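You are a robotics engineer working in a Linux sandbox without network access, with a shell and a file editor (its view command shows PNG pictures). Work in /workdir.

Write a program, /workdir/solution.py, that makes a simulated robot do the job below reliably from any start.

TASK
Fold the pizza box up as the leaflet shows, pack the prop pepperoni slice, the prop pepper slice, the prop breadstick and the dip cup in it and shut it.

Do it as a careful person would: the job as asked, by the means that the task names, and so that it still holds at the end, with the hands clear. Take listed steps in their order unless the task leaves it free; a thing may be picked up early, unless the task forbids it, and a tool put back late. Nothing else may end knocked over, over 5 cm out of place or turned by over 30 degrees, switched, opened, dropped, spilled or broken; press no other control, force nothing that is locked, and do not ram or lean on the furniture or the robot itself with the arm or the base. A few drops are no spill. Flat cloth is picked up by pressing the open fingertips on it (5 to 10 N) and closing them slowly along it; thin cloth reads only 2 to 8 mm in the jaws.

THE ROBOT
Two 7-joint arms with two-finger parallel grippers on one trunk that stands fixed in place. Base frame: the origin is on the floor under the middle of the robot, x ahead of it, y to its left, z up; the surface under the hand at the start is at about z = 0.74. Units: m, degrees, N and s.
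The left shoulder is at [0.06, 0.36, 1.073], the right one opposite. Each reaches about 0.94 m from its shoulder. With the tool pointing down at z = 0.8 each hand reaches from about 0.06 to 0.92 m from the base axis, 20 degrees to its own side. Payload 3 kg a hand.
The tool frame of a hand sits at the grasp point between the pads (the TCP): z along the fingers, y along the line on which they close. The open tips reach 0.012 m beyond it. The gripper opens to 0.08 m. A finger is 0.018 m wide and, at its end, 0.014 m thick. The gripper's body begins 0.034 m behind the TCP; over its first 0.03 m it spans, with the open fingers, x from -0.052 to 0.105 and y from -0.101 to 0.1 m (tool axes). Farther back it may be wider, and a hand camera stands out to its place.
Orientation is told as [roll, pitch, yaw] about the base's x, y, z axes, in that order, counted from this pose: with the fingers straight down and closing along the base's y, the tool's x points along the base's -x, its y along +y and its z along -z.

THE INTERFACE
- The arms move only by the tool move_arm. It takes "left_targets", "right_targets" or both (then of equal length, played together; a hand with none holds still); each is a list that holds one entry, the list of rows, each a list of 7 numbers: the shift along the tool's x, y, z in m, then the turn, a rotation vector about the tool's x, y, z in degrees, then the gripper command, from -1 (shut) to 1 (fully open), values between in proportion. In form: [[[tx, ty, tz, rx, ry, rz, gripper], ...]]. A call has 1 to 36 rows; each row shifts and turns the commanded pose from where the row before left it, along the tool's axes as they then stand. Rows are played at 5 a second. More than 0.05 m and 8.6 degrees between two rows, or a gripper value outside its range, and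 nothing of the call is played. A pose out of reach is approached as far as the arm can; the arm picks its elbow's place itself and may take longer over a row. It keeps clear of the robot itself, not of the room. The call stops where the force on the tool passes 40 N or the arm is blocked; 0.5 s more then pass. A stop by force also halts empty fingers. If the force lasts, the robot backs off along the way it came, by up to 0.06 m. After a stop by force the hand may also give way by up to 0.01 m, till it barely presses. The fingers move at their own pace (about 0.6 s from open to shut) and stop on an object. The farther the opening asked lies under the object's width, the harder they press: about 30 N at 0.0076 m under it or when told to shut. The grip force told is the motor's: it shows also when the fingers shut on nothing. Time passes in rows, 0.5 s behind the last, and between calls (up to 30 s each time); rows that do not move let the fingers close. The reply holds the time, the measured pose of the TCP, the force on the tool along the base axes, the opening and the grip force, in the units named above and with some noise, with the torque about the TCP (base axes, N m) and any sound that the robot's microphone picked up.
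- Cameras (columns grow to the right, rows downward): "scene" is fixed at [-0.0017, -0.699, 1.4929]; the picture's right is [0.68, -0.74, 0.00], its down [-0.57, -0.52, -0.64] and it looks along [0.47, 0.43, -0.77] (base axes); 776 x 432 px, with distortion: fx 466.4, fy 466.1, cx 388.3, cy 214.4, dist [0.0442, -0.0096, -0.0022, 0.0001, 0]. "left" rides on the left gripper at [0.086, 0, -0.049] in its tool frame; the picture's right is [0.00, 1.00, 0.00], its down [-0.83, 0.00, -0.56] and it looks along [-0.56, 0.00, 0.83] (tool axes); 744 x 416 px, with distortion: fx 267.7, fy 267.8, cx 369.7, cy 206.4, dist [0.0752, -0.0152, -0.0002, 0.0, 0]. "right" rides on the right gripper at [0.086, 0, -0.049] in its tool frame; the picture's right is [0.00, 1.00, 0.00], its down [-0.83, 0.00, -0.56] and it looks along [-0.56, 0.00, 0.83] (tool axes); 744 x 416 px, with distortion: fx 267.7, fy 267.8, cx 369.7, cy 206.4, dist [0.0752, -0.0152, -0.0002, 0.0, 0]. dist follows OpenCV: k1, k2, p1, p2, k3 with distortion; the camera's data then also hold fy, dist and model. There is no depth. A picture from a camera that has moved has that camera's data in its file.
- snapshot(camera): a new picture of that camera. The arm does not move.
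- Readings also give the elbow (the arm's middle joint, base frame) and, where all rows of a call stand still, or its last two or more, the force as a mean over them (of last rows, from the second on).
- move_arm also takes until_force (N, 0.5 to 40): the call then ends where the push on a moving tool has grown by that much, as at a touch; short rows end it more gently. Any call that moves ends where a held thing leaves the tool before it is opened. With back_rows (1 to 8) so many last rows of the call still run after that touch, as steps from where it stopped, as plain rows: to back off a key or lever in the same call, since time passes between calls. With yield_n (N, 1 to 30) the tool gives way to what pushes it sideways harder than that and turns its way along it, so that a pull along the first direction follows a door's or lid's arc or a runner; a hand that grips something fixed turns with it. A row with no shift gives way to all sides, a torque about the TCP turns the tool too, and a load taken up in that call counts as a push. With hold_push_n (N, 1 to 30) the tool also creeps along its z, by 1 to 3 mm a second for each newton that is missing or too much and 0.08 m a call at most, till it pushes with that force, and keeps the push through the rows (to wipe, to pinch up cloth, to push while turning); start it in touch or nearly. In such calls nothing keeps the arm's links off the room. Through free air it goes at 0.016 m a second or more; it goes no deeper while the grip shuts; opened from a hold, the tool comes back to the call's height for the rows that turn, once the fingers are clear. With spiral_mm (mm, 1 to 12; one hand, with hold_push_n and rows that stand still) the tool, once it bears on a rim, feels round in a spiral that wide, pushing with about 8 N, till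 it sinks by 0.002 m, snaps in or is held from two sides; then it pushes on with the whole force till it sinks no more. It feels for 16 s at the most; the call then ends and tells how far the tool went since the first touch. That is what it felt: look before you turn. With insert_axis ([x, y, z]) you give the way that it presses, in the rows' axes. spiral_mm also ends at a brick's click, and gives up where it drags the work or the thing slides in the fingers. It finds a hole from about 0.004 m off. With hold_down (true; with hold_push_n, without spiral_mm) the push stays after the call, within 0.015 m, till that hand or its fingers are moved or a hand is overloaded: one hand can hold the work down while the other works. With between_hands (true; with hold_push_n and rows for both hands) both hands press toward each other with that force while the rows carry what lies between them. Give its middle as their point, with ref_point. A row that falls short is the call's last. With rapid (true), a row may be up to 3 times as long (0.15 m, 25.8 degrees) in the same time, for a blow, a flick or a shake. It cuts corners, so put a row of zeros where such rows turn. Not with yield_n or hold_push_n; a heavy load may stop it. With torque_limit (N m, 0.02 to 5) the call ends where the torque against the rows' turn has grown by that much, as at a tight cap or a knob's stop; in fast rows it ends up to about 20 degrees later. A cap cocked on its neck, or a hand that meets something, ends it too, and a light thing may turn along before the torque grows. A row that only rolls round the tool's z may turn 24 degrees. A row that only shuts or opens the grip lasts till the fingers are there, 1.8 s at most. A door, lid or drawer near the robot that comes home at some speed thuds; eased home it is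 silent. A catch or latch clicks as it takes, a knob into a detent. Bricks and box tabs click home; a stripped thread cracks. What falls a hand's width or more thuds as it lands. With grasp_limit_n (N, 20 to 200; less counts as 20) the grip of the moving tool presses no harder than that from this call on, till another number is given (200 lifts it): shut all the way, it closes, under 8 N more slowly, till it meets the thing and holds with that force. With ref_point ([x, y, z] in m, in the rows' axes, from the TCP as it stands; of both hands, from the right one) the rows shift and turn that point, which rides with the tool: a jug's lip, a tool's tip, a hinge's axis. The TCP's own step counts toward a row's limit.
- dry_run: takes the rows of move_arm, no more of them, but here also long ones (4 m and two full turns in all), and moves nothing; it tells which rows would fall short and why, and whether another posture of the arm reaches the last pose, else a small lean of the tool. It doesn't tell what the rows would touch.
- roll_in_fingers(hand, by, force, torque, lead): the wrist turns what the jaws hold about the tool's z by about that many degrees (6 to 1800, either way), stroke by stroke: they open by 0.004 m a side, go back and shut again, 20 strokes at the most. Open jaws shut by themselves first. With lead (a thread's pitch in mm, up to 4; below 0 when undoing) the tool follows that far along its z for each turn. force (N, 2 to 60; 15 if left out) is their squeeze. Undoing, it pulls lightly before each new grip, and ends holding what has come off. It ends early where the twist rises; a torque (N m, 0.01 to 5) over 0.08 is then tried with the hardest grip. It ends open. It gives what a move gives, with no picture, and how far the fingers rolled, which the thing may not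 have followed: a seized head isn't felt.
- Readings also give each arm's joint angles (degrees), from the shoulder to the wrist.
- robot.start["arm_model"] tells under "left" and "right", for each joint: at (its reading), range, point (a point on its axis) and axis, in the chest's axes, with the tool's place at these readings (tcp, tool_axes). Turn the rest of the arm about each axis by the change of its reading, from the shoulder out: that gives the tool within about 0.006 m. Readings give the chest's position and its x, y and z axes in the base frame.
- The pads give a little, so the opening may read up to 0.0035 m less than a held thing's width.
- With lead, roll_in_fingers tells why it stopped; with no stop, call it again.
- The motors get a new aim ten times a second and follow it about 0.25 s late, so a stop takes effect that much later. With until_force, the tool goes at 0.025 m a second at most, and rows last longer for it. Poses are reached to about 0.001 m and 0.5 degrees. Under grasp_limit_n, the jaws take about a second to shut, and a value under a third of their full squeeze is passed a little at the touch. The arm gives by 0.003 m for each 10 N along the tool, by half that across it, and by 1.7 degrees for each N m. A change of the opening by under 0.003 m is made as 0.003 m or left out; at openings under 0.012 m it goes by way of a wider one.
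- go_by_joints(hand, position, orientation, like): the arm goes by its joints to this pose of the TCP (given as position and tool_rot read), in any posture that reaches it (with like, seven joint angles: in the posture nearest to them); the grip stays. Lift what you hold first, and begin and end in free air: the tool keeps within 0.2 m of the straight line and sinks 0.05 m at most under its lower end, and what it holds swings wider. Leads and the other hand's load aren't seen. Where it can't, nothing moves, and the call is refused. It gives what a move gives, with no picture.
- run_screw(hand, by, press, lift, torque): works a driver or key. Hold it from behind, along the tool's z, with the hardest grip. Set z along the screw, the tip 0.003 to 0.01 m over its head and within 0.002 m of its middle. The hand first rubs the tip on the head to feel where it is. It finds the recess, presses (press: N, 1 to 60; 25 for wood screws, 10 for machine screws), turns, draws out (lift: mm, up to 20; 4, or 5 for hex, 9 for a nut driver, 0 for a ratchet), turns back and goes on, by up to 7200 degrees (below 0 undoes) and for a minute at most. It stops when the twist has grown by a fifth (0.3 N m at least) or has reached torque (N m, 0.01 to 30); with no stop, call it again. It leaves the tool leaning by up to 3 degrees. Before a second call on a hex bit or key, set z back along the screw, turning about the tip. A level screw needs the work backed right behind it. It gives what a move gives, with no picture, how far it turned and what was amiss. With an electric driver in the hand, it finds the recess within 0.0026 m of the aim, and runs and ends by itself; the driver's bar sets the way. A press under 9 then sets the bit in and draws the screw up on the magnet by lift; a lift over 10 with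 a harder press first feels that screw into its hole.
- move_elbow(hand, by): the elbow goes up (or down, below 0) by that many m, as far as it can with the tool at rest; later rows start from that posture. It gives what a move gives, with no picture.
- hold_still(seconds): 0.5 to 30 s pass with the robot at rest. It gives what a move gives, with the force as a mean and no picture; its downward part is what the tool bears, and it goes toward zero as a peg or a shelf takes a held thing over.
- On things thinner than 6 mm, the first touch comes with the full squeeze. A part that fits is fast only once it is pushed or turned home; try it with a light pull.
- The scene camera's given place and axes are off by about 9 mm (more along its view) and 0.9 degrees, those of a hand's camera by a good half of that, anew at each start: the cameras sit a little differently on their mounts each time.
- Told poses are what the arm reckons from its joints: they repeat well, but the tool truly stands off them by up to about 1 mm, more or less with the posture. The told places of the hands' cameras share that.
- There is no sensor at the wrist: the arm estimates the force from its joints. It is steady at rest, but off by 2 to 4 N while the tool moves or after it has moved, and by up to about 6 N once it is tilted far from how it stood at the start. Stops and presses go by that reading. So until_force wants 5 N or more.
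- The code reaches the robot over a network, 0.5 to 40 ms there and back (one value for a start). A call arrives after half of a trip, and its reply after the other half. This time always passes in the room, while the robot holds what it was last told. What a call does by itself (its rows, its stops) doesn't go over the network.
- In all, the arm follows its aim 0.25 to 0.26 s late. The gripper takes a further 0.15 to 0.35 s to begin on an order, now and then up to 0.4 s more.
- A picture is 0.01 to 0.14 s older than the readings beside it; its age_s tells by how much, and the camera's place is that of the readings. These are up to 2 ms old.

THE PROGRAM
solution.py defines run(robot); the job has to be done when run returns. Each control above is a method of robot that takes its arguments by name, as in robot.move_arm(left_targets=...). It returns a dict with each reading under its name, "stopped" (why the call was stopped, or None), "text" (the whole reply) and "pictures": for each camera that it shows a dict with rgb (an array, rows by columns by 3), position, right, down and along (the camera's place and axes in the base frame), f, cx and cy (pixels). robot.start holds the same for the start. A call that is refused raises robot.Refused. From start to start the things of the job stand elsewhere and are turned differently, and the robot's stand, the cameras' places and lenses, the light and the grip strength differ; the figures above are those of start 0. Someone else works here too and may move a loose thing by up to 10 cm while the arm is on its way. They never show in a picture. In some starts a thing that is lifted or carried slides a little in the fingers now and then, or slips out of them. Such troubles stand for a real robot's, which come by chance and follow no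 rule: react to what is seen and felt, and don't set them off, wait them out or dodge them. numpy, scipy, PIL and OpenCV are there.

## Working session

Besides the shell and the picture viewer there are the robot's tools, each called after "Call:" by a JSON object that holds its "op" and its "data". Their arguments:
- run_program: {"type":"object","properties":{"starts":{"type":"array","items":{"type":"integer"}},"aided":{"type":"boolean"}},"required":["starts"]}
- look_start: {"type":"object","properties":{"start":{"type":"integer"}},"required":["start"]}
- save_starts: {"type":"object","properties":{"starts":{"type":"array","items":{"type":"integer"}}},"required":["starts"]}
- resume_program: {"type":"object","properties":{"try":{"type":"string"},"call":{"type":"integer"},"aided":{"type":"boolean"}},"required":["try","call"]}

Start 0 reads:
clock: 0.0
left_position: [0.5481, 0.2214, 0.9769]
left_tool_rot: [0.0, 0.0, 0.0]
left_force: [0.0, 0.0, 0.0]
left_torque: [0.0, 0.0, 0.0]
left_gripper_width: 0.08
left_finger_force: 0.0
left_joint angles: [10.2, 0.3, 5.7, 133.2, -0.1, 46.5, 15.9]
left_elbow: [0.1408, 0.337, 1.3888]
right_position: [0.5818, -0.1997, 1.0301]
right_tool_rot: [0.0, 0.1, 0.0]
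right_force: [0.0, 0.0, 0.0]
right_torque: [0.0, 0.0, 0.0]
right_gripper_width: 0.08
right_finger_force: 0.1
right_joint angles: [12.3, 2.2, 4.8, 122.2, -0.2, 55.7, 17.2]
right_elbow: [0.1511, -0.333, 1.3861]
chest position: [-0.0001, -0.0002, 1.073]
chest axes: [[1.0, 0.0004, 0.0], [-0.0004, 1.0, 0.0], [0.0, 0.0, 1.0]]
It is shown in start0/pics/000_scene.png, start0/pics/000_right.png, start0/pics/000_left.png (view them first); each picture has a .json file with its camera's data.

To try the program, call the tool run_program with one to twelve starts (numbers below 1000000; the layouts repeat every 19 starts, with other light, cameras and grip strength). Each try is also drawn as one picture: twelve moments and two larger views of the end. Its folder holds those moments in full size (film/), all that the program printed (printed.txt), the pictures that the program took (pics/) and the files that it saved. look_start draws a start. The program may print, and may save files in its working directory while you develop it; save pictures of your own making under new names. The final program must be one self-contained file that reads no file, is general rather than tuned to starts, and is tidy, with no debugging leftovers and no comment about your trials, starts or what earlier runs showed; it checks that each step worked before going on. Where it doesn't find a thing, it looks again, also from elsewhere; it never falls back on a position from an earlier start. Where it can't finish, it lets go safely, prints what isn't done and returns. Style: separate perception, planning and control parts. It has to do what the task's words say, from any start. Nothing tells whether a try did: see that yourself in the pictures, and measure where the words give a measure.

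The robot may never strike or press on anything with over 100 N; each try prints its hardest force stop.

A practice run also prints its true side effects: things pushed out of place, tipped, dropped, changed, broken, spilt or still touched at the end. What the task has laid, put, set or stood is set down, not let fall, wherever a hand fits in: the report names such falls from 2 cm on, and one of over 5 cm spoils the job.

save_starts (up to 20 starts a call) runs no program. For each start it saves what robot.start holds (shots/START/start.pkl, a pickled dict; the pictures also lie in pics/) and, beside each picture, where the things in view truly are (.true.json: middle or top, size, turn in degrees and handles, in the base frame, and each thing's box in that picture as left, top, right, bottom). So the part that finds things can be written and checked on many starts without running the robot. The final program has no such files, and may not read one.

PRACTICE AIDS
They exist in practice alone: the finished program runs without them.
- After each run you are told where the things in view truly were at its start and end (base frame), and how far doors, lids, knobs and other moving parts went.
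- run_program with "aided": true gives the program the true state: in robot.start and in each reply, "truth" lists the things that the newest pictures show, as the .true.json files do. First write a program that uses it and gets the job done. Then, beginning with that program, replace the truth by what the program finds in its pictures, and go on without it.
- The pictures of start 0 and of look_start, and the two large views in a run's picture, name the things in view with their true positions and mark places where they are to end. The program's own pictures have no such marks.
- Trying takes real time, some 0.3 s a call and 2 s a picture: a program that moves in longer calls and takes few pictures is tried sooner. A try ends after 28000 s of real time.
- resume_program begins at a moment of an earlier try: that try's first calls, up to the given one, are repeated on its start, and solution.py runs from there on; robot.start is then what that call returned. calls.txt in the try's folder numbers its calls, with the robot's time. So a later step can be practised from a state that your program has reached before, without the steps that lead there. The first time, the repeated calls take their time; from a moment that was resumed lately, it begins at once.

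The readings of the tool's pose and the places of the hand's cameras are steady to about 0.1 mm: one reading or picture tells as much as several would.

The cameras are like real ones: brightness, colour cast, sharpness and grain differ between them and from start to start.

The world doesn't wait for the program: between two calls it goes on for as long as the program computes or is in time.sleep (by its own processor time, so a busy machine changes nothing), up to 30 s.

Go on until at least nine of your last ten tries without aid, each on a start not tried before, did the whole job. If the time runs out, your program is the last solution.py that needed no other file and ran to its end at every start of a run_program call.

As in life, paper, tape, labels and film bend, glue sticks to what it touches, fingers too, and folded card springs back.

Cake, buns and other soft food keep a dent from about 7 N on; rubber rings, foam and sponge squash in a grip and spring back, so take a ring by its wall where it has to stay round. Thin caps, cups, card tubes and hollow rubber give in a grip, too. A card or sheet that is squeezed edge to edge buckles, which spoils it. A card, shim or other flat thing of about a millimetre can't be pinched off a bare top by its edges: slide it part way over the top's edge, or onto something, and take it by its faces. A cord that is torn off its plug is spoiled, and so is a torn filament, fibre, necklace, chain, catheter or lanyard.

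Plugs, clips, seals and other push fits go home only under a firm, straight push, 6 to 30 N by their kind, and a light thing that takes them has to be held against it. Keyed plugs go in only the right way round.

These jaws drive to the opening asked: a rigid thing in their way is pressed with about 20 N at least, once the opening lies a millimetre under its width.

```bash
cd /workdir; ls -laR . | head -50; cat start0/pics/*.json; nproc; free -g; python3 -c "import cv2, scipy, numpy; print(cv2.__version__, scipy.__version__, numpy.__version__)"
```

```text
.:
total 16
drwxr-xr-x  4 agent agent 4096 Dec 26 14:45 .
drwxr-xr-x 22 root  root  4096 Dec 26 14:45 ..
drwxr-xr-x  2 agent agent 4096 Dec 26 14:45 pics
drwxr-xr-x  3 agent agent 4096 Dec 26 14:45 start0

./pics:
total 8
drwxr-xr-x 2 agent agent 4096 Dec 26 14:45 .
drwxr-xr-x 4 agent agent 4096 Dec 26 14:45 ..

./start0:
total 12
drwxr-xr-x 3 agent agent 4096 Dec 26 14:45 .
drwxr-xr-x 4 agent agent 4096 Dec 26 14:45 ..
drwxr-xr-x 2 agent agent 4096 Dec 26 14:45 pics

./start0/pics:
total 1204
drwxr-xr-x 2 agent agent   4096 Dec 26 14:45 .
drwxr-xr-x 3 agent agent   4096 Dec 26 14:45 ..
-rw-r--r-- 1 agent agent    269 Jan  1  1970 000_left.json
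-rw-r--r-- 1 agent agent 444820 Jan  1  1970 000_left.png
-rw-r--r-- 1 agent agent    272 Jan  1  1970 000_right.json
-rw-r--r-- 1 agent agent 346603 Jan  1  1970 000_right.png
-rw-r--r-- 1 agent agent    277 Jan  1  1970 000_scene.json
-rw-r--r-- 1 agent agent 414658 Jan  1  1970 000_scene.png
{"position": [0.4618, 0.2222, 1.0258], "right": [0.001, 1.0, 0.001], "down": [0.8263, -0.0014, 0.5632], "along": [0.5632, 0.0003, -0.8263], "f": 267.7, "cx": 369.7, "cy": 206.4, "fy": 267.8, "dist": [0.0752, -0.0152, -0.0002, 0.0, 0], "model": "radial", "age_s": 0.037}{"position": [0.4965, -0.1981, 1.0783], "right": [0.0002, 1.0, 0.0008], "down": [0.8272, -0.0005, 0.5619], "along": [0.5619, 0.0006, -0.8272], "f": 267.7, "cx": 369.7, "cy": 206.4, "fy": 267.8, "dist": [0.0752, -0.0152, -0.0002, 0.0, 0], "model": "radial", "age_s": 0.036}{"position": [-0.0017, -0.699, 1.4929], "right": [0.6751, -0.7378, 0.0], "down": [-0.5663, -0.5182, -0.6409], "along": [0.4728, 0.4326, -0.7677], "f": 466.4, "cx": 388.3, "cy": 214.4, "fy": 466.1, "dist": [0.0442, -0.0096, -0.0022, 0.0001, 0], "model": "radial", "age_s": 0.11}2
               total        used        free      shared  buff/cache   available
Mem:               3           0           3           0           0           3
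Swap:              0           0           0
4.12.0 1.16.1 2.3.5
```

View /workdir/start0/pics/000_scene.png

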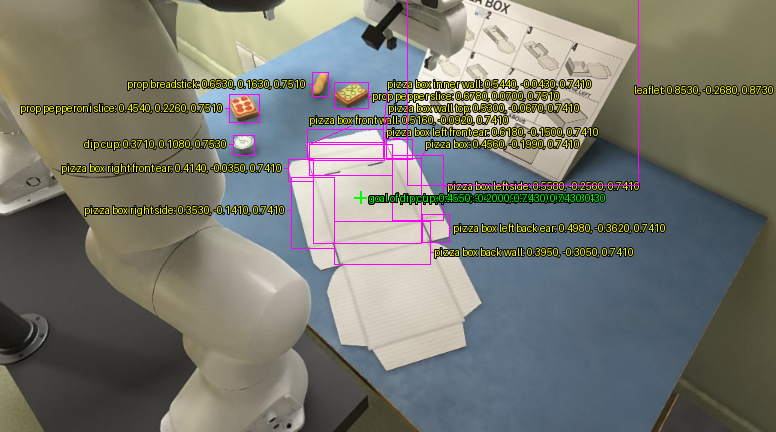

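View /workdir/start0/pics/000_right.png

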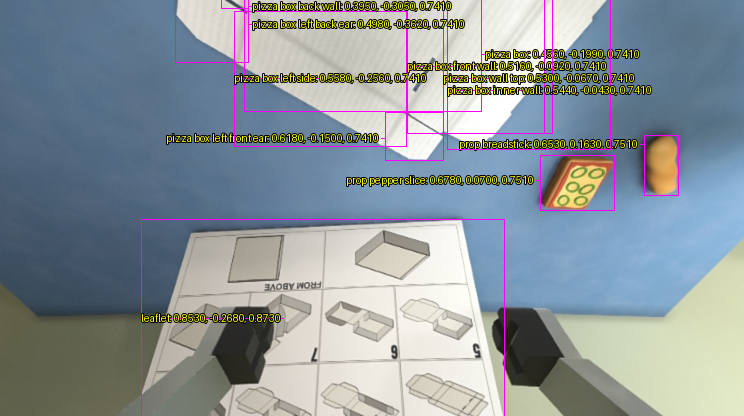

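View /workdir/start0/pics/000_left.png

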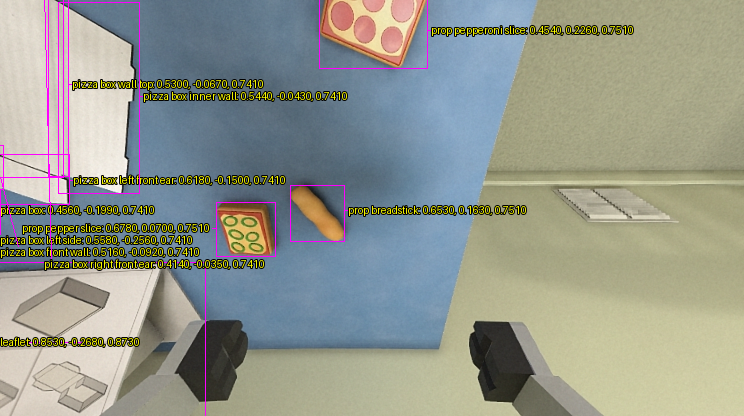

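Call:
{"op": "save_starts", "data": {"starts": [0,1,2,3,4,5,6,7,8,9,10,11,12,13,14,15,16,17,18]}}

```text
shots/0: start.pkl, pics/000_scene.true.json, pics/000_right.true.json, pics/000_left.true.json
shots/1: start.pkl, pics/000_scene.true.json, pics/000_right.true.json, pics/000_left.true.json
shots/2: start.pkl, pics/000_scene.true.json, pics/000_right.true.json, pics/000_left.true.json
shots/3: start.pkl, pics/000_scene.true.json, pics/000_right.true.json, pics/000_left.true.json
shots/4: start.pkl, pics/000_scene.true.json, pics/000_right.true.json, pics/000_left.true.json
shots/5: start.pkl, pics/000_scene.true.json, pics/000_right.true.json, pics/000_left.true.json
shots/6: start.pkl, pics/000_scene.true.json, pics/000_right.true.json, pics/000_left.true.json
shots/7: start.pkl, pics/000_scene.true.json, pics/000_right.true.json, pics/000_left.true.json
shots/8: start.pkl, pics/000_scene.true.json, pics/000_right.true.json, pics/000_left.true.json
shots/9: start.pkl, pics/000_scene.true.json, pics/000_right.true.json, pics/000_left.true.json
shots/10: start.pkl, pics/000_scene.true.json, pics/000_right.true.json, pics/000_left.true.json
shots/11: start.pkl, pics/000_scene.true.json, pics/000_right.true.json, pics/000_left.true.json
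shots/12: start.pkl, pics/000_scene.true.json, pics/000_right.true.json, pics/000_left.true.json
shots/13: start.pkl, pics/000_scene.true.json, pics/000_right.true.json, pics/000_left.true.json
shots/14: start.pkl, pics/000_scene.true.json, pics/000_right.true.json, pics/000_left.true.json
shots/15: start.pkl, pics/000_scene.true.json, pics/000_right.true.json, pics/000_left.true.json
shots/16: start.pkl, pics/000_scene.true.json, pics/000_right.true.json, pics/000_left.true.json
shots/17: start.pkl, pics/000_scene.true.json, pics/000_right.true.json, pics/000_left.true.json
shots/18: start.pkl, pics/000_scene.true.json, pics/000_right.true.json, pics/000_left.true.json
```

```bash
cd /workdir; ls shots/0 shots/0/pics; cat shots/0/pics/000_scene.true.json; echo; python3 -c "
import pickle
s=pickle.load(open('shots/0/start.pkl','rb'))
for k,v in s.items():
    if k=='pictures':
        for c,p in v.items(): print(c,{kk:(vv if kk!='rgb' else vv.shape) for kk,vv in p.items()})
    else: print(k,':',v)
"; pip list 2>/dev/null
```

```text
shots/0:
pics
start.pkl

shots/0/pics:
000_left.json
000_left.png
000_left.true.json
000_right.json
000_right.png
000_right.true.json
000_scene.json
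000_scene.png
000_scene.true.json
{"time_s": 0.0, "things": [{"name": "pizza box", "centre": [0.456, -0.199, 0.741], "size": [0.183, 0.193, 0.003], "yaw": 151.0, "tilt": 0, "foot_top_z": [0.74, 0.743], "box": [313, 158, 421, 243]}, {"name": "prop pepperoni slice", "centre": [0.454, 0.226, 0.751], "size": [0.055, 0.074, 0.022], "yaw": 161.0, "tilt": 0, "foot_top_z": [0.74, 0.762], "box": [229, 94, 259, 122]}, {"name": "pizza box inside", "top": [0.455, -0.2, 0.743], "size": [0.156, 0.156], "yaw": 151.0}, {"name": "prop pepper slice", "centre": [0.678, 0.07, 0.751], "size": [0.055, 0.074, 0.022], "yaw": 87.0, "tilt": 0, "foot_top_z": [0.74, 0.762], "box": [334, 82, 368, 108]}, {"name": "prop breadstick", "centre": [0.653, 0.163, 0.751], "size": [0.026, 0.09, 0.022], "yaw": 122.0, "tilt": 0, "foot_top_z": [0.74, 0.761], "box": [312, 72, 328, 96]}, {"name": "dip cup", "centre": [0.371, 0.108, 0.753], "size": [0.046, 0.046, 0.026], "yaw": -60.0, "tilt": 0, "foot_top_z": [0.74, 0.766], "box": [233, 135, 254, 155]}, {"name": "pizza box left front ear", "centre": [0.618, -0.15, 0.741], "handles": [[0.62, -0.125, 0.741]], "moves": "turns", "axis": [0.87, -0.49, 0.0], "pivot": [0.604, -0.176, 0.741], "now": -0.0, "shut_open": [90.0, 0.0], "box": [386, 139, 412, 159]}, {"name": "pizza box left side", "centre": [0.558, -0.256, 0.741], "moves": "turns", "axis": [-0.49, -0.87, 0.0], "pivot": [0.535, -0.244, 0.741], "now": 0.0, "shut_open": [90.0, 0.0], "box": [392, 155, 443, 220]}, {"name": "pizza box front wall", "centre": [0.516, -0.092, 0.741], "moves": "turns", "axis": [0.87, -0.49, 0.0], "pivot": [0.503, -0.115, 0.741], "now": -0.0, "shut_open": [90.0, 0.0], "box": [309, 144, 392, 175]}, {"name": "pizza box wall top", "centre": [0.53, -0.067, 0.741], "moves": "turns", "axis": [0.87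, -0.49, 0.0], "pivot": [0.528, -0.07, 0.741], "now": -0.0, "shut_open": [90.0, 0.0], "box": [309, 142, 384, 160]}, {"name": "pizza box inner wall", "centre": [0.544, -0.043, 0.741], "handles": [[0.552, -0.028, 0.741]], "moves": "turns", "axis": [0.87, -0.49, 0.0], "pivot": [0.531, -0.064, 0.741], "now": 0.0, "shut_open": [90.0, 0.0], "box": [307, 129, 383, 158]}, {"name": "leaflet", "centre": [0.853, -0.268, 0.873], "size": [0.42, 0.193, 0.265], "yaw": -86.0, "tilt": 0, "foot_top_z": [0.74, 1.005], "box": [407, -9, 638, 185]}, {"name": "pizza box left back ear", "centre": [0.498, -0.362, 0.741], "handles": [[0.478, -0.377, 0.741]], "moves": "turns", "axis": [-0.87, 0.49, 0.0], "pivot": [0.512, -0.338, 0.741], "now": 0.0, "shut_open": [90.0, 0.0], "box": [422, 214, 449, 242]}, {"name": "pizza box back wall", "centre": [0.395, -0.305, 0.741], "moves": "turns", "axis": [-0.87, 0.49, 0.0], "pivot": [0.408, -0.283, 0.741], "now": -0.0, "shut_open": [90.0, 0.0], "box": [334, 221, 430, 264]}, {"name": "pizza box right front ear", "centre": [0.414, -0.035, 0.741], "handles": [[0.429, -0.017, 0.741]], "moves": "turns", "axis": [0.87, -0.49, 0.0], "pivot": [0.399, -0.06, 0.741], "now": -0.0, "shut_open": [90.0, 0.0], "box": [288, 159, 313, 181]}, {"name": "pizza box right side", "centre": [0.353, -0.141, 0.741], "moves": "turns", "axis": [0.49, 0.87, 0.0], "pivot": [0.376, -0.154, 0.741], "now": 0.0, "shut_open": [90.0, 0.0], "box": [291, 177, 334, 248]}]}
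stopped : None
text : clock: 0.0
left_position: [0.5481, 0.2214, 0.9769]
left_tool_rot: [0.0, 0.0, 0.0]
left_force: [0.0, 0.0, 0.0]
left_torque: [0.0, 0.0, 0.0]
left_gripper_width: 0.08
left_finger_force: 0.0
left_joint angles: [10.2, 0.3, 5.7, 133.2, -0.1, 46.5, 15.9]
left_elbow: [0.1408, 0.337, 1.3888]
right_position: [0.5818, -0.1997, 1.0301]
right_tool_rot: [0.0, 0.1, 0.0]
right_force: [0.0, 0.0, 0.0]
right_torque: [0.0, 0.0, 0.0]
right_gripper_width: 0.08
right_finger_force: 0.1
right_joint angles: [12.3, 2.2, 4.8, 122.2, -0.2, 55.7, 17.2]
right_elbow: [0.1511, -0.333, 1.3861]
chest position: [-0.0001, -0.0002, 1.073]
chest axes: [[1.0, 0.0004, 0.0], [-0.0004, 1.0, 0.0], [0.0, 0.0, 1.0]]
clock : 0.0
left_position : [0.5481, 0.2214, 0.9769]
left_tool_rot : [0.0, 0.0, 0.0]
left_force : [0.0, 0.0, 0.0]
left_torque : [0.0, 0.0, 0.0]
left_gripper_width : 0.08
left_finger_force : 0.0
left_joint angles : [10.2, 0.3, 5.7, 133.2, -0.1, 46.5, 15.9]
left_elbow : [0.1408, 0.337, 1.3888]
right_position : [0.5818, -0.1997, 1.0301]
right_tool_rot : [0.0, 0.1, 0.0]
right_force : [0.0, 0.0, 0.0]
right_torque : [0.0, 0.0, 0.0]
right_gripper_width : 0.08
right_finger_force : 0.1
right_joint angles : [12.3, 2.2, 4.8, 122.2, -0.2, 55.7, 17.2]
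right_elbow : [0.1511, -0.333, 1.3861]
chest position : [-0.0001, -0.0002, 1.073]
chest axes : [[1.0, 0.0004, 0.0], [-0.0004, 1.0, 0.0], [0.0, 0.0, 1.0]]
scene {'position': array([-0.0017, -0.699 ,  1.4929]), 'right': array([ 0.6751, -0.7378,  0.    ]), 'down': array([-0.5663, -0.5182, -0.6409]), 'along': array([ 0.4728,  0.4326, -0.7677]), 'f': 466.4, 'cx': 388.3, 'cy': 214.4, 'fy': 466.1, 'dist': array([ 0.0442, -0.0096, -0.0022,  0.0001,  0.    ]), 'model': 'radial', 'age_s': 0.11, 'rgb': (432, 776, 3)}
right {'position': array([ 0.4965, -0.1981,  1.0783]), 'right': array([2.e-04, 1.e+00, 8.e-04]), 'down': array([ 8.272e-01, -5.000e-04,  5.619e-01]), 'along': array([ 5.619e-01,  6.000e-04, -8.272e-01]), 'f': 267.7, 'cx': 369.7, 'cy': 206.4, 'fy': 267.8, 'dist': array([ 0.0752, -0.0152, -0.0002,  0.    ,  0.    ]), 'model': 'radial', 'age_s': 0.036, 'rgb': (416, 744, 3)}
left {'position': array([0.4618, 0.2222, 1.0258]), 'right': array([0.001, 1.   , 0.001]), 'down': array([ 0.8263, -0.0014,  0.5632]), 'along': array([ 5.632e-01,  3.000e-04, -8.263e-01]), 'f': 267.7, 'cx': 369.7, 'cy': 206.4, 'fy': 267.8, 'dist': array([ 0.0752, -0.0152, -0.0002,  0.    ,  0.    ]), 'model': 'radial', 'age_s': 0.037, 'rgb': (416, 744, 3)}
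arm_model : {'left': {'at': [10.21, 0.31, 5.66, 133.19, -0.06, 46.51, 15.89], 'range': [[-164.0, 164.0], [-99.0, 99.0], [-164.0, 164.0], [6.0, 174.0], [-164.0, 164.0], [-33.0, 179.0], [-209.0, 119.0]], 'point': [[0.06, 0.36, 0.0], [0.06, 0.36, 0.0], [0.0617, 0.3597, 0.316], [0.1411, 0.3371, 0.3155], [0.4636, 0.2453, 0.111], [0.4636, 0.2453, 0.111], [0.5482, 0.2212, 0.004]], 'axis': [[0.0, 0.0, -1.0], [0.1773, 0.9842, 0.0], [-0.0054, 0.001, -1.0], [0.2735, 0.9619, -0.0005], [-0.6976, 0.1987, 0.6884], [0.2742, 0.9617, 0.0003], [0.0002, -0.0003, 1.0]], 'slides': [False, False, False, False, False, False, False], 'tcp': [0.5481, 0.2213, -0.096], 'tool_axes': [[-1.0, 0.0005, 0.0002], [0.0005, 1.0, 0.0003], [-0.0002, 0.0003, -1.0]]}, 'right': {'at': [12.31, 2.18, 4.79, 122.17, -0.2, 55.74, 17.18], 'range': [[-164.0, 164.0], [-99.0, 99.0], [-164.0, 164.0], [6.0, 174.0], [-164.0, 164.0], [-33.0, 179.0], [-209.0, 119.0]], 'point': [[0.06, -0.36, 0.0], [0.06, -0.36, 0.0], [0.0718, -0.3574, 0.3158], [0.1506, -0.3332, 0.3126], [0.498, -0.2259, 0.1641], [0.498, -0.2259, 0.1641], [0.5819, -0.1999, 0.057]], 'axis': [[0.0, 0.0, 1.0], [-0.2132, 0.977, 0.0], [0.0372, 0.0081, 0.9993], [-0.2939, 0.9558, 0.0032], [0.7887, 0.2444, -0.5642], [-0.2958, 0.9553, 0.0003], [-0.0014, -0.0001, -1.0]], 'slides': [False, False, False, False, False, False, False], 'tcp': [0.5817, -0.1999, -0.043], 'tool_axes': [[-1.0, -0.0004, 0.0014], [-0.0004, 1.0, -0.0001], [-0.0014, -0.0001, -1.0]]}}
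```

```bash
cd /workdir; mkdir -p v; python3 -c "
import cv2, numpy as np
ims=[cv2.imread(f'shots/{i}/pics/000_scene.png') for i in range(19)]
print([i.shape for i in ims])
ims=[cv2.resize(i,(776,432)) for i in ims]
for k,i in enumerate(ims): cv2.putText(i,str(k),(10,30),0,1,(0,0,255),2)
ims.append(np.zeros_like(ims[0]))
for n,(a,b) in enumerate([(0,6),(6,12),(12,20)]):
    sub=ims[a:b]
    cv2.imwrite(f'v/m{n}.png',np.vstack([np.hstack(sub[j:j+2]) for j in range(0,len(sub),2)]))
"
python3 -c "
import json,pickle
for i in range(19):
    th={}
    for c in ['scene','left','right']:
        for t in json.load(open(f'/workdir/shots/{i}/pics/000_{c}.true.json'))['things']: th[t['name']]=t
    s=pickle.load(open(f'/workdir/shots/{i}/start.pkl','rb'))
    print(i, 'L',s['left_position'],'R',s['right_position'], 'cam',s['pictures']['scene']['position'], s['chest position'])
    for n,t in th.items():
        if 'size' in t and 'centre' in t: print('    ',n,t['centre'],t['size'],t['yaw'])
"
```

```text
[(432, 776, 3), (432, 776, 3), (432, 776, 3), (432, 776, 3), (432, 776, 3), (432, 776, 3), (432, 776, 3), (432, 776, 3), (432, 776, 3), (432, 776, 3), (432, 776, 3), (432, 776, 3), (432, 776, 3), (432, 776, 3), (432, 776, 3), (432, 776, 3), (432, 776, 3), (432, 776, 3), (432, 776, 3)]
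0 L [0.5481, 0.2214, 0.9769] R [0.5818, -0.1997, 1.0301] cam [-0.0017 -0.699   1.4929] [-0.0001, -0.0002, 1.073]
     pizza box [0.456, -0.199, 0.741] [0.183, 0.193, 0.003] 151.0
     prop pepperoni slice [0.454, 0.226, 0.751] [0.055, 0.074, 0.022] 161.0
     prop pepper slice [0.678, 0.07, 0.751] [0.055, 0.074, 0.022] 87.0
     prop breadstick [0.653, 0.163, 0.751] [0.026, 0.09, 0.022] 122.0
     dip cup [0.371, 0.108, 0.753] [0.046, 0.046, 0.026] -60.0
     leaflet [0.853, -0.268, 0.873] [0.42, 0.193, 0.265] -86.0
1 L [0.528, 0.1559, 0.9976] R [0.5998, -0.3096, 1.0703] cam [ 0.041 -0.753  1.378] [-0.0, 0.0001, 1.0731]
     pizza box [0.555, -0.224, 0.741] [0.183, 0.193, 0.003] 174.0
     prop pepperoni slice [0.566, 0.167, 0.751] [0.055, 0.074, 0.022] 0.0
     prop pepper slice [0.709, 0.087, 0.751] [0.055, 0.074, 0.022] -121.0
     prop breadstick [0.54, 0.056, 0.751] [0.026, 0.09, 0.022] -166.0
     dip cup [0.737, 0.233, 0.753] [0.046, 0.046, 0.026] -179.0
2 L [0.4834, 0.2474, 0.9869] R [0.6191, -0.1327, 1.0164] cam [ 0.2325 -0.7638  1.3672] [0.0, -0.0, 1.0732]
     pizza box [0.619, -0.096, 0.741] [0.183, 0.193, 0.003] 175.0
     prop pepperoni slice [0.863, 0.255, 0.751] [0.055, 0.074, 0.022] -178.0
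     prop pepper slice [0.635, 0.196, 0.751] [0.055, 0.074, 0.022] -89.0
     prop breadstick [0.702, 0.346, 0.751] [0.026, 0.09, 0.022] 120.0
     dip cup [0.475, 0.231, 0.753] [0.046, 0.046, 0.026] 51.0
3 L [0.4261, 0.3097, 0.999] R [0.5172, -0.1438, 1.0414] cam [-0.0756 -0.9611  1.5432] [-0.0001, -0.0001, 1.073]
     pizza box [0.643, -0.117, 0.741] [0.183, 0.193, 0.003] 150.0
     prop pepperoni slice [0.478, 0.217, 0.751] [0.055, 0.074, 0.022] 111.0
     prop pepper slice [0.646, 0.308, 0.751] [0.055, 0.074, 0.022] 128.0
     prop breadstick [0.779, 0.35, 0.751] [0.026, 0.09, 0.022] -109.0
     dip cup [0.541, 0.36, 0.753] [0.046, 0.046, 0.026] -30.0
4 L [0.5162, 0.3526, 0.9728] R [0.4946, -0.1393, 0.989] cam [ 0.3782 -0.7082  1.5776] [-0.0001, 0.0, 1.0731]
     pizza box [0.577, -0.093, 0.741] [0.183, 0.193, 0.003] 178.0
     prop pepperoni slice [0.571, 0.389, 0.751] [0.055, 0.074, 0.022] 32.0
     prop pepper slice [0.692, 0.187, 0.751] [0.055, 0.074, 0.022] -151.0
     prop breadstick [0.502, 0.203, 0.751] [0.026, 0.09, 0.022] -101.0
     dip cup [0.365, 0.243, 0.753] [0.046, 0.046, 0.026] 131.0
5 L [0.6023, 0.1455, 1.0211] R [0.4747, -0.3113, 0.9872] cam [0.1341 0.2356 1.6365] [-0.0001, -0.0001, 1.0732]
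     pizza box [0.52, -0.373, 0.741] [0.183, 0.193, 0.003] 148.0
     prop pepperoni slice [0.62, 0.169, 0.751] [0.055, 0.074, 0.022] 20.0
     prop pepper slice [0.586, -0.094, 0.751] [0.055, 0.074, 0.022] -122.0
     prop breadstick [0.442, 0.077, 0.751] [0.026, 0.09, 0.022] 30.0
     dip cup [0.687, 0.046, 0.753] [0.046, 0.046, 0.026] 55.0
6 L [0.5928, 0.2876, 1.0358] R [0.5192, -0.3107, 1.0158] cam [-0.2746 -1.2823  1.8237] [-0.0002, -0.0001, 1.0732]
     pizza box [0.645, -0.218, 0.741] [0.183, 0.193, 0.003] 179.0
     prop pepperoni slice [0.489, 0.01, 0.751] [0.055, 0.074, 0.022] -38.0
     prop pepper slice [0.884, 0.08, 0.751] [0.055, 0.074, 0.022] -9.0
     prop breadstick [0.602, 0.091, 0.751] [0.026, 0.09, 0.022] 55.0
     dip cup [0.72, 0.073, 0.753] [0.046, 0.046, 0.026] -36.0
7 L [0.5563, 0.2443, 0.9993] R [0.5037, -0.1546, 0.9821] cam [ 0.1065 -1.0509  1.5904] [-0.0001, 0.0003, 1.073]
     pizza box [0.631, -0.15, 0.741] [0.183, 0.193, 0.003] -178.0
     prop pepperoni slice [0.604, 0.209, 0.751] [0.055, 0.074, 0.022] -155.0
     prop pepper slice [0.715, 0.135, 0.751] [0.055, 0.074, 0.022] -155.0
     prop breadstick [0.464, 0.268, 0.751] [0.026, 0.09, 0.022] 82.0
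     dip cup [0.711, 0.286, 0.753] [0.046, 0.046, 0.026] -162.0
8 L [0.4818, 0.2194, 0.9815] R [0.5669, -0.1773, 1.0651] cam [0.5031 0.3887 1.6653] [0.0001, 0.0001, 1.073]
     pizza box [0.645, -0.125, 0.741] [0.183, 0.193, 0.003] -146.0
     prop pepperoni slice [0.64, 0.156, 0.751] [0.055, 0.074, 0.022] -128.0
     prop pepper slice [0.849, 0.175, 0.751] [0.055, 0.074, 0.022] -16.0
     prop breadstick [0.827, 0.062, 0.751] [0.026, 0.09, 0.022] -27.0
     dip cup [0.76, 0.222, 0.753] [0.046, 0.046, 0.026] -15.0
9 L [0.5184, 0.2145, 1.0699] R [0.4753, -0.2607, 0.9874] cam [ 0.1881 -0.7422  1.4837] [0.0001, 0.0, 1.0729]
     pizza box [0.561, -0.149, 0.741] [0.183, 0.193, 0.003] -148.0
     prop pepperoni slice [0.809, 0.056, 0.751] [0.055, 0.074, 0.022] -153.0
     prop pepper slice [0.699, 0.054, 0.751] [0.055, 0.074, 0.022] -107.0
     prop breadstick [0.699, 0.206, 0.751] [0.026, 0.09, 0.022] -41.0
     dip cup [0.584, 0.103, 0.753] [0.046, 0.046, 0.026] -127.0
10 L [0.4811, 0.0652, 1.032] R [0.4816, -0.2687, 1.0583] cam [ 0.0793 -0.8911  1.4671] [0.0, 0.0001, 1.0729]
     pizza box [0.468, -0.335, 0.741] [0.183, 0.193, 0.003] -178.0
     prop pepperoni slice [0.595, 0.032, 0.751] [0.055, 0.074, 0.022] 152.0
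     prop pepper slice [0.461, 0.044, 0.751] [0.055, 0.074, 0.022] -16.0
     prop breadstick [0.653, 0.13, 0.751] [0.026, 0.09, 0.022] -54.0
     dip cup [0.717, 0.036, 0.753] [0.046, 0.046, 0.026] -40.0
11 L [0.5495, 0.2666, 0.9738] R [0.6094, -0.2443, 1.0184] cam [0.4553 0.3766 1.6501] [-0.0, 0.0002, 1.0729]
     pizza box [0.685, -0.244, 0.741] [0.183, 0.193, 0.003] 178.0
     prop pepperoni slice [0.575, 0.172, 0.751] [0.055, 0.074, 0.022] 49.0
     prop pepper slice [0.8, 0.257, 0.751] [0.055, 0.074, 0.022] 114.0
     prop breadstick [0.674, 0.01, 0.751] [0.026, 0.09, 0.022] -90.0
     dip cup [0.775, 0.165, 0.753] [0.046, 0.046, 0.026] -28.0
12 L [0.621, 0.1867, 1.0228] R [0.4725, -0.2554, 1.0697] cam [ 0.1233 -1.0498  1.7699] [0.0001, -0.0001, 1.0732]
     pizza box [0.569, -0.284, 0.741] [0.183, 0.193, 0.003] 141.0
     prop pepperoni slice [0.519, 0.084, 0.751] [0.055, 0.074, 0.022] 74.0
     prop pepper slice [0.689, -0.009, 0.751] [0.055, 0.074, 0.022] -73.0
     prop breadstick [0.794, 0.099, 0.751] [0.026, 0.09, 0.022] -15.0
     dip cup [0.591, 0.23, 0.753] [0.046, 0.046, 0.026] -57.0
13 L [0.4619, 0.2262, 1.0016] R [0.4853, -0.2259, 1.048] cam [ 0.073  -0.9222  1.7999] [-0.0002, 0.0001, 1.073]
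     pizza box [0.43, -0.162, 0.741] [0.183, 0.193, 0.003] -170.0
     prop pepperoni slice [0.478, 0.301, 0.751] [0.055, 0.074, 0.022] 151.0
     prop pepper slice [0.555, 0.113, 0.751] [0.055, 0.074, 0.022] 15.0
     prop breadstick [0.75, 0.205, 0.751] [0.026, 0.09, 0.022] 164.0
     dip cup [0.747, 0.051, 0.753] [0.046, 0.046, 0.026] -28.0
14 L [0.584, 0.2003, 1.0044] R [0.5448, -0.2552, 1.059] cam [ 0.0836 -0.8313  1.5263] [-0.0001, -0.0, 1.0731]
     pizza box [0.553, -0.274, 0.741] [0.183, 0.193, 0.003] -169.0
     prop pepperoni slice [0.317, 0.085, 0.751] [0.055, 0.074, 0.022] 62.0
     prop pepper slice [0.488, 0.118, 0.751] [0.055, 0.074, 0.022] -142.0
     prop breadstick [0.586, -0.015, 0.751] [0.026, 0.09, 0.022] 108.0
     dip cup [0.635, 0.218, 0.753] [0.046, 0.046, 0.026] 138.0
15 L [0.5878, 0.2166, 0.9766] R [0.4606, -0.2301, 0.9931] cam [ 0.2134 -0.9868  1.8138] [0.0001, -0.0, 1.073]
     pizza box [0.593, -0.225, 0.741] [0.183, 0.193, 0.003] 178.0
     prop pepperoni slice [0.707, 0.267, 0.751] [0.055, 0.074, 0.022] -113.0
     prop pepper slice [0.648, 0.044, 0.751] [0.055, 0.074, 0.022] 78.0
     prop breadstick [0.488, 0.052, 0.751] [0.026, 0.09, 0.022] -5.0
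     dip cup [0.633, 0.162, 0.753] [0.046, 0.046, 0.026] 42.0
16 L [0.4935, 0.1707, 1.035] R [0.5508, -0.2425, 1.0371] cam [ 0.0652 -0.7407  1.4432] [-0.0, 0.0001, 1.0731]
     pizza box [0.546, -0.208, 0.741] [0.183, 0.193, 0.003] 133.0
     prop pepperoni slice [0.568, 0.071, 0.751] [0.055, 0.074, 0.022] -172.0
     prop pepper slice [0.686, 0.042, 0.751] [0.055, 0.074, 0.022] -131.0
     prop breadstick [0.728, 0.142, 0.751] [0.026, 0.09, 0.022] -50.0
     dip cup [0.404, -0.006, 0.753] [0.046, 0.046, 0.026] 176.0
17 L [0.5604, 0.4184, 0.9845] R [0.4843, -0.0344, 1.0157] cam [ 0.2915 -0.7448  1.4332] [0.0002, -0.0001, 1.0731]
     pizza box [0.636, -0.1, 0.741] [0.183, 0.193, 0.003] 164.0
     prop pepperoni slice [0.744, 0.214, 0.751] [0.055, 0.074, 0.022] 155.0
     prop pepper slice [0.873, 0.287, 0.751] [0.055, 0.074, 0.022] 67.0
     prop breadstick [0.732, 0.391, 0.751] [0.026, 0.09, 0.022] 45.0
     dip cup [0.562, 0.352, 0.753] [0.046, 0.046, 0.026] 148.0
18 L [0.65, 0.2037, 1.0311] R [0.5162, -0.1957, 1.0056] cam [-0.1911 -1.3855  1.7026] [0.0, 0.0, 1.073]
     pizza box [0.524, -0.144, 0.741] [0.183, 0.193, 0.003] -170.0
     prop pepperoni slice [0.861, 0.182, 0.751] [0.055, 0.074, 0.022] 161.0
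     prop pepper slice [0.727, 0.154, 0.751] [0.055, 0.074, 0.022] 60.0
     prop breadstick [0.772, -0.083, 0.751] [0.026, 0.09, 0.022] -6.0
     dip cup [0.736, 0.028, 0.753] [0.046, 0.046, 0.026] -133.0
```

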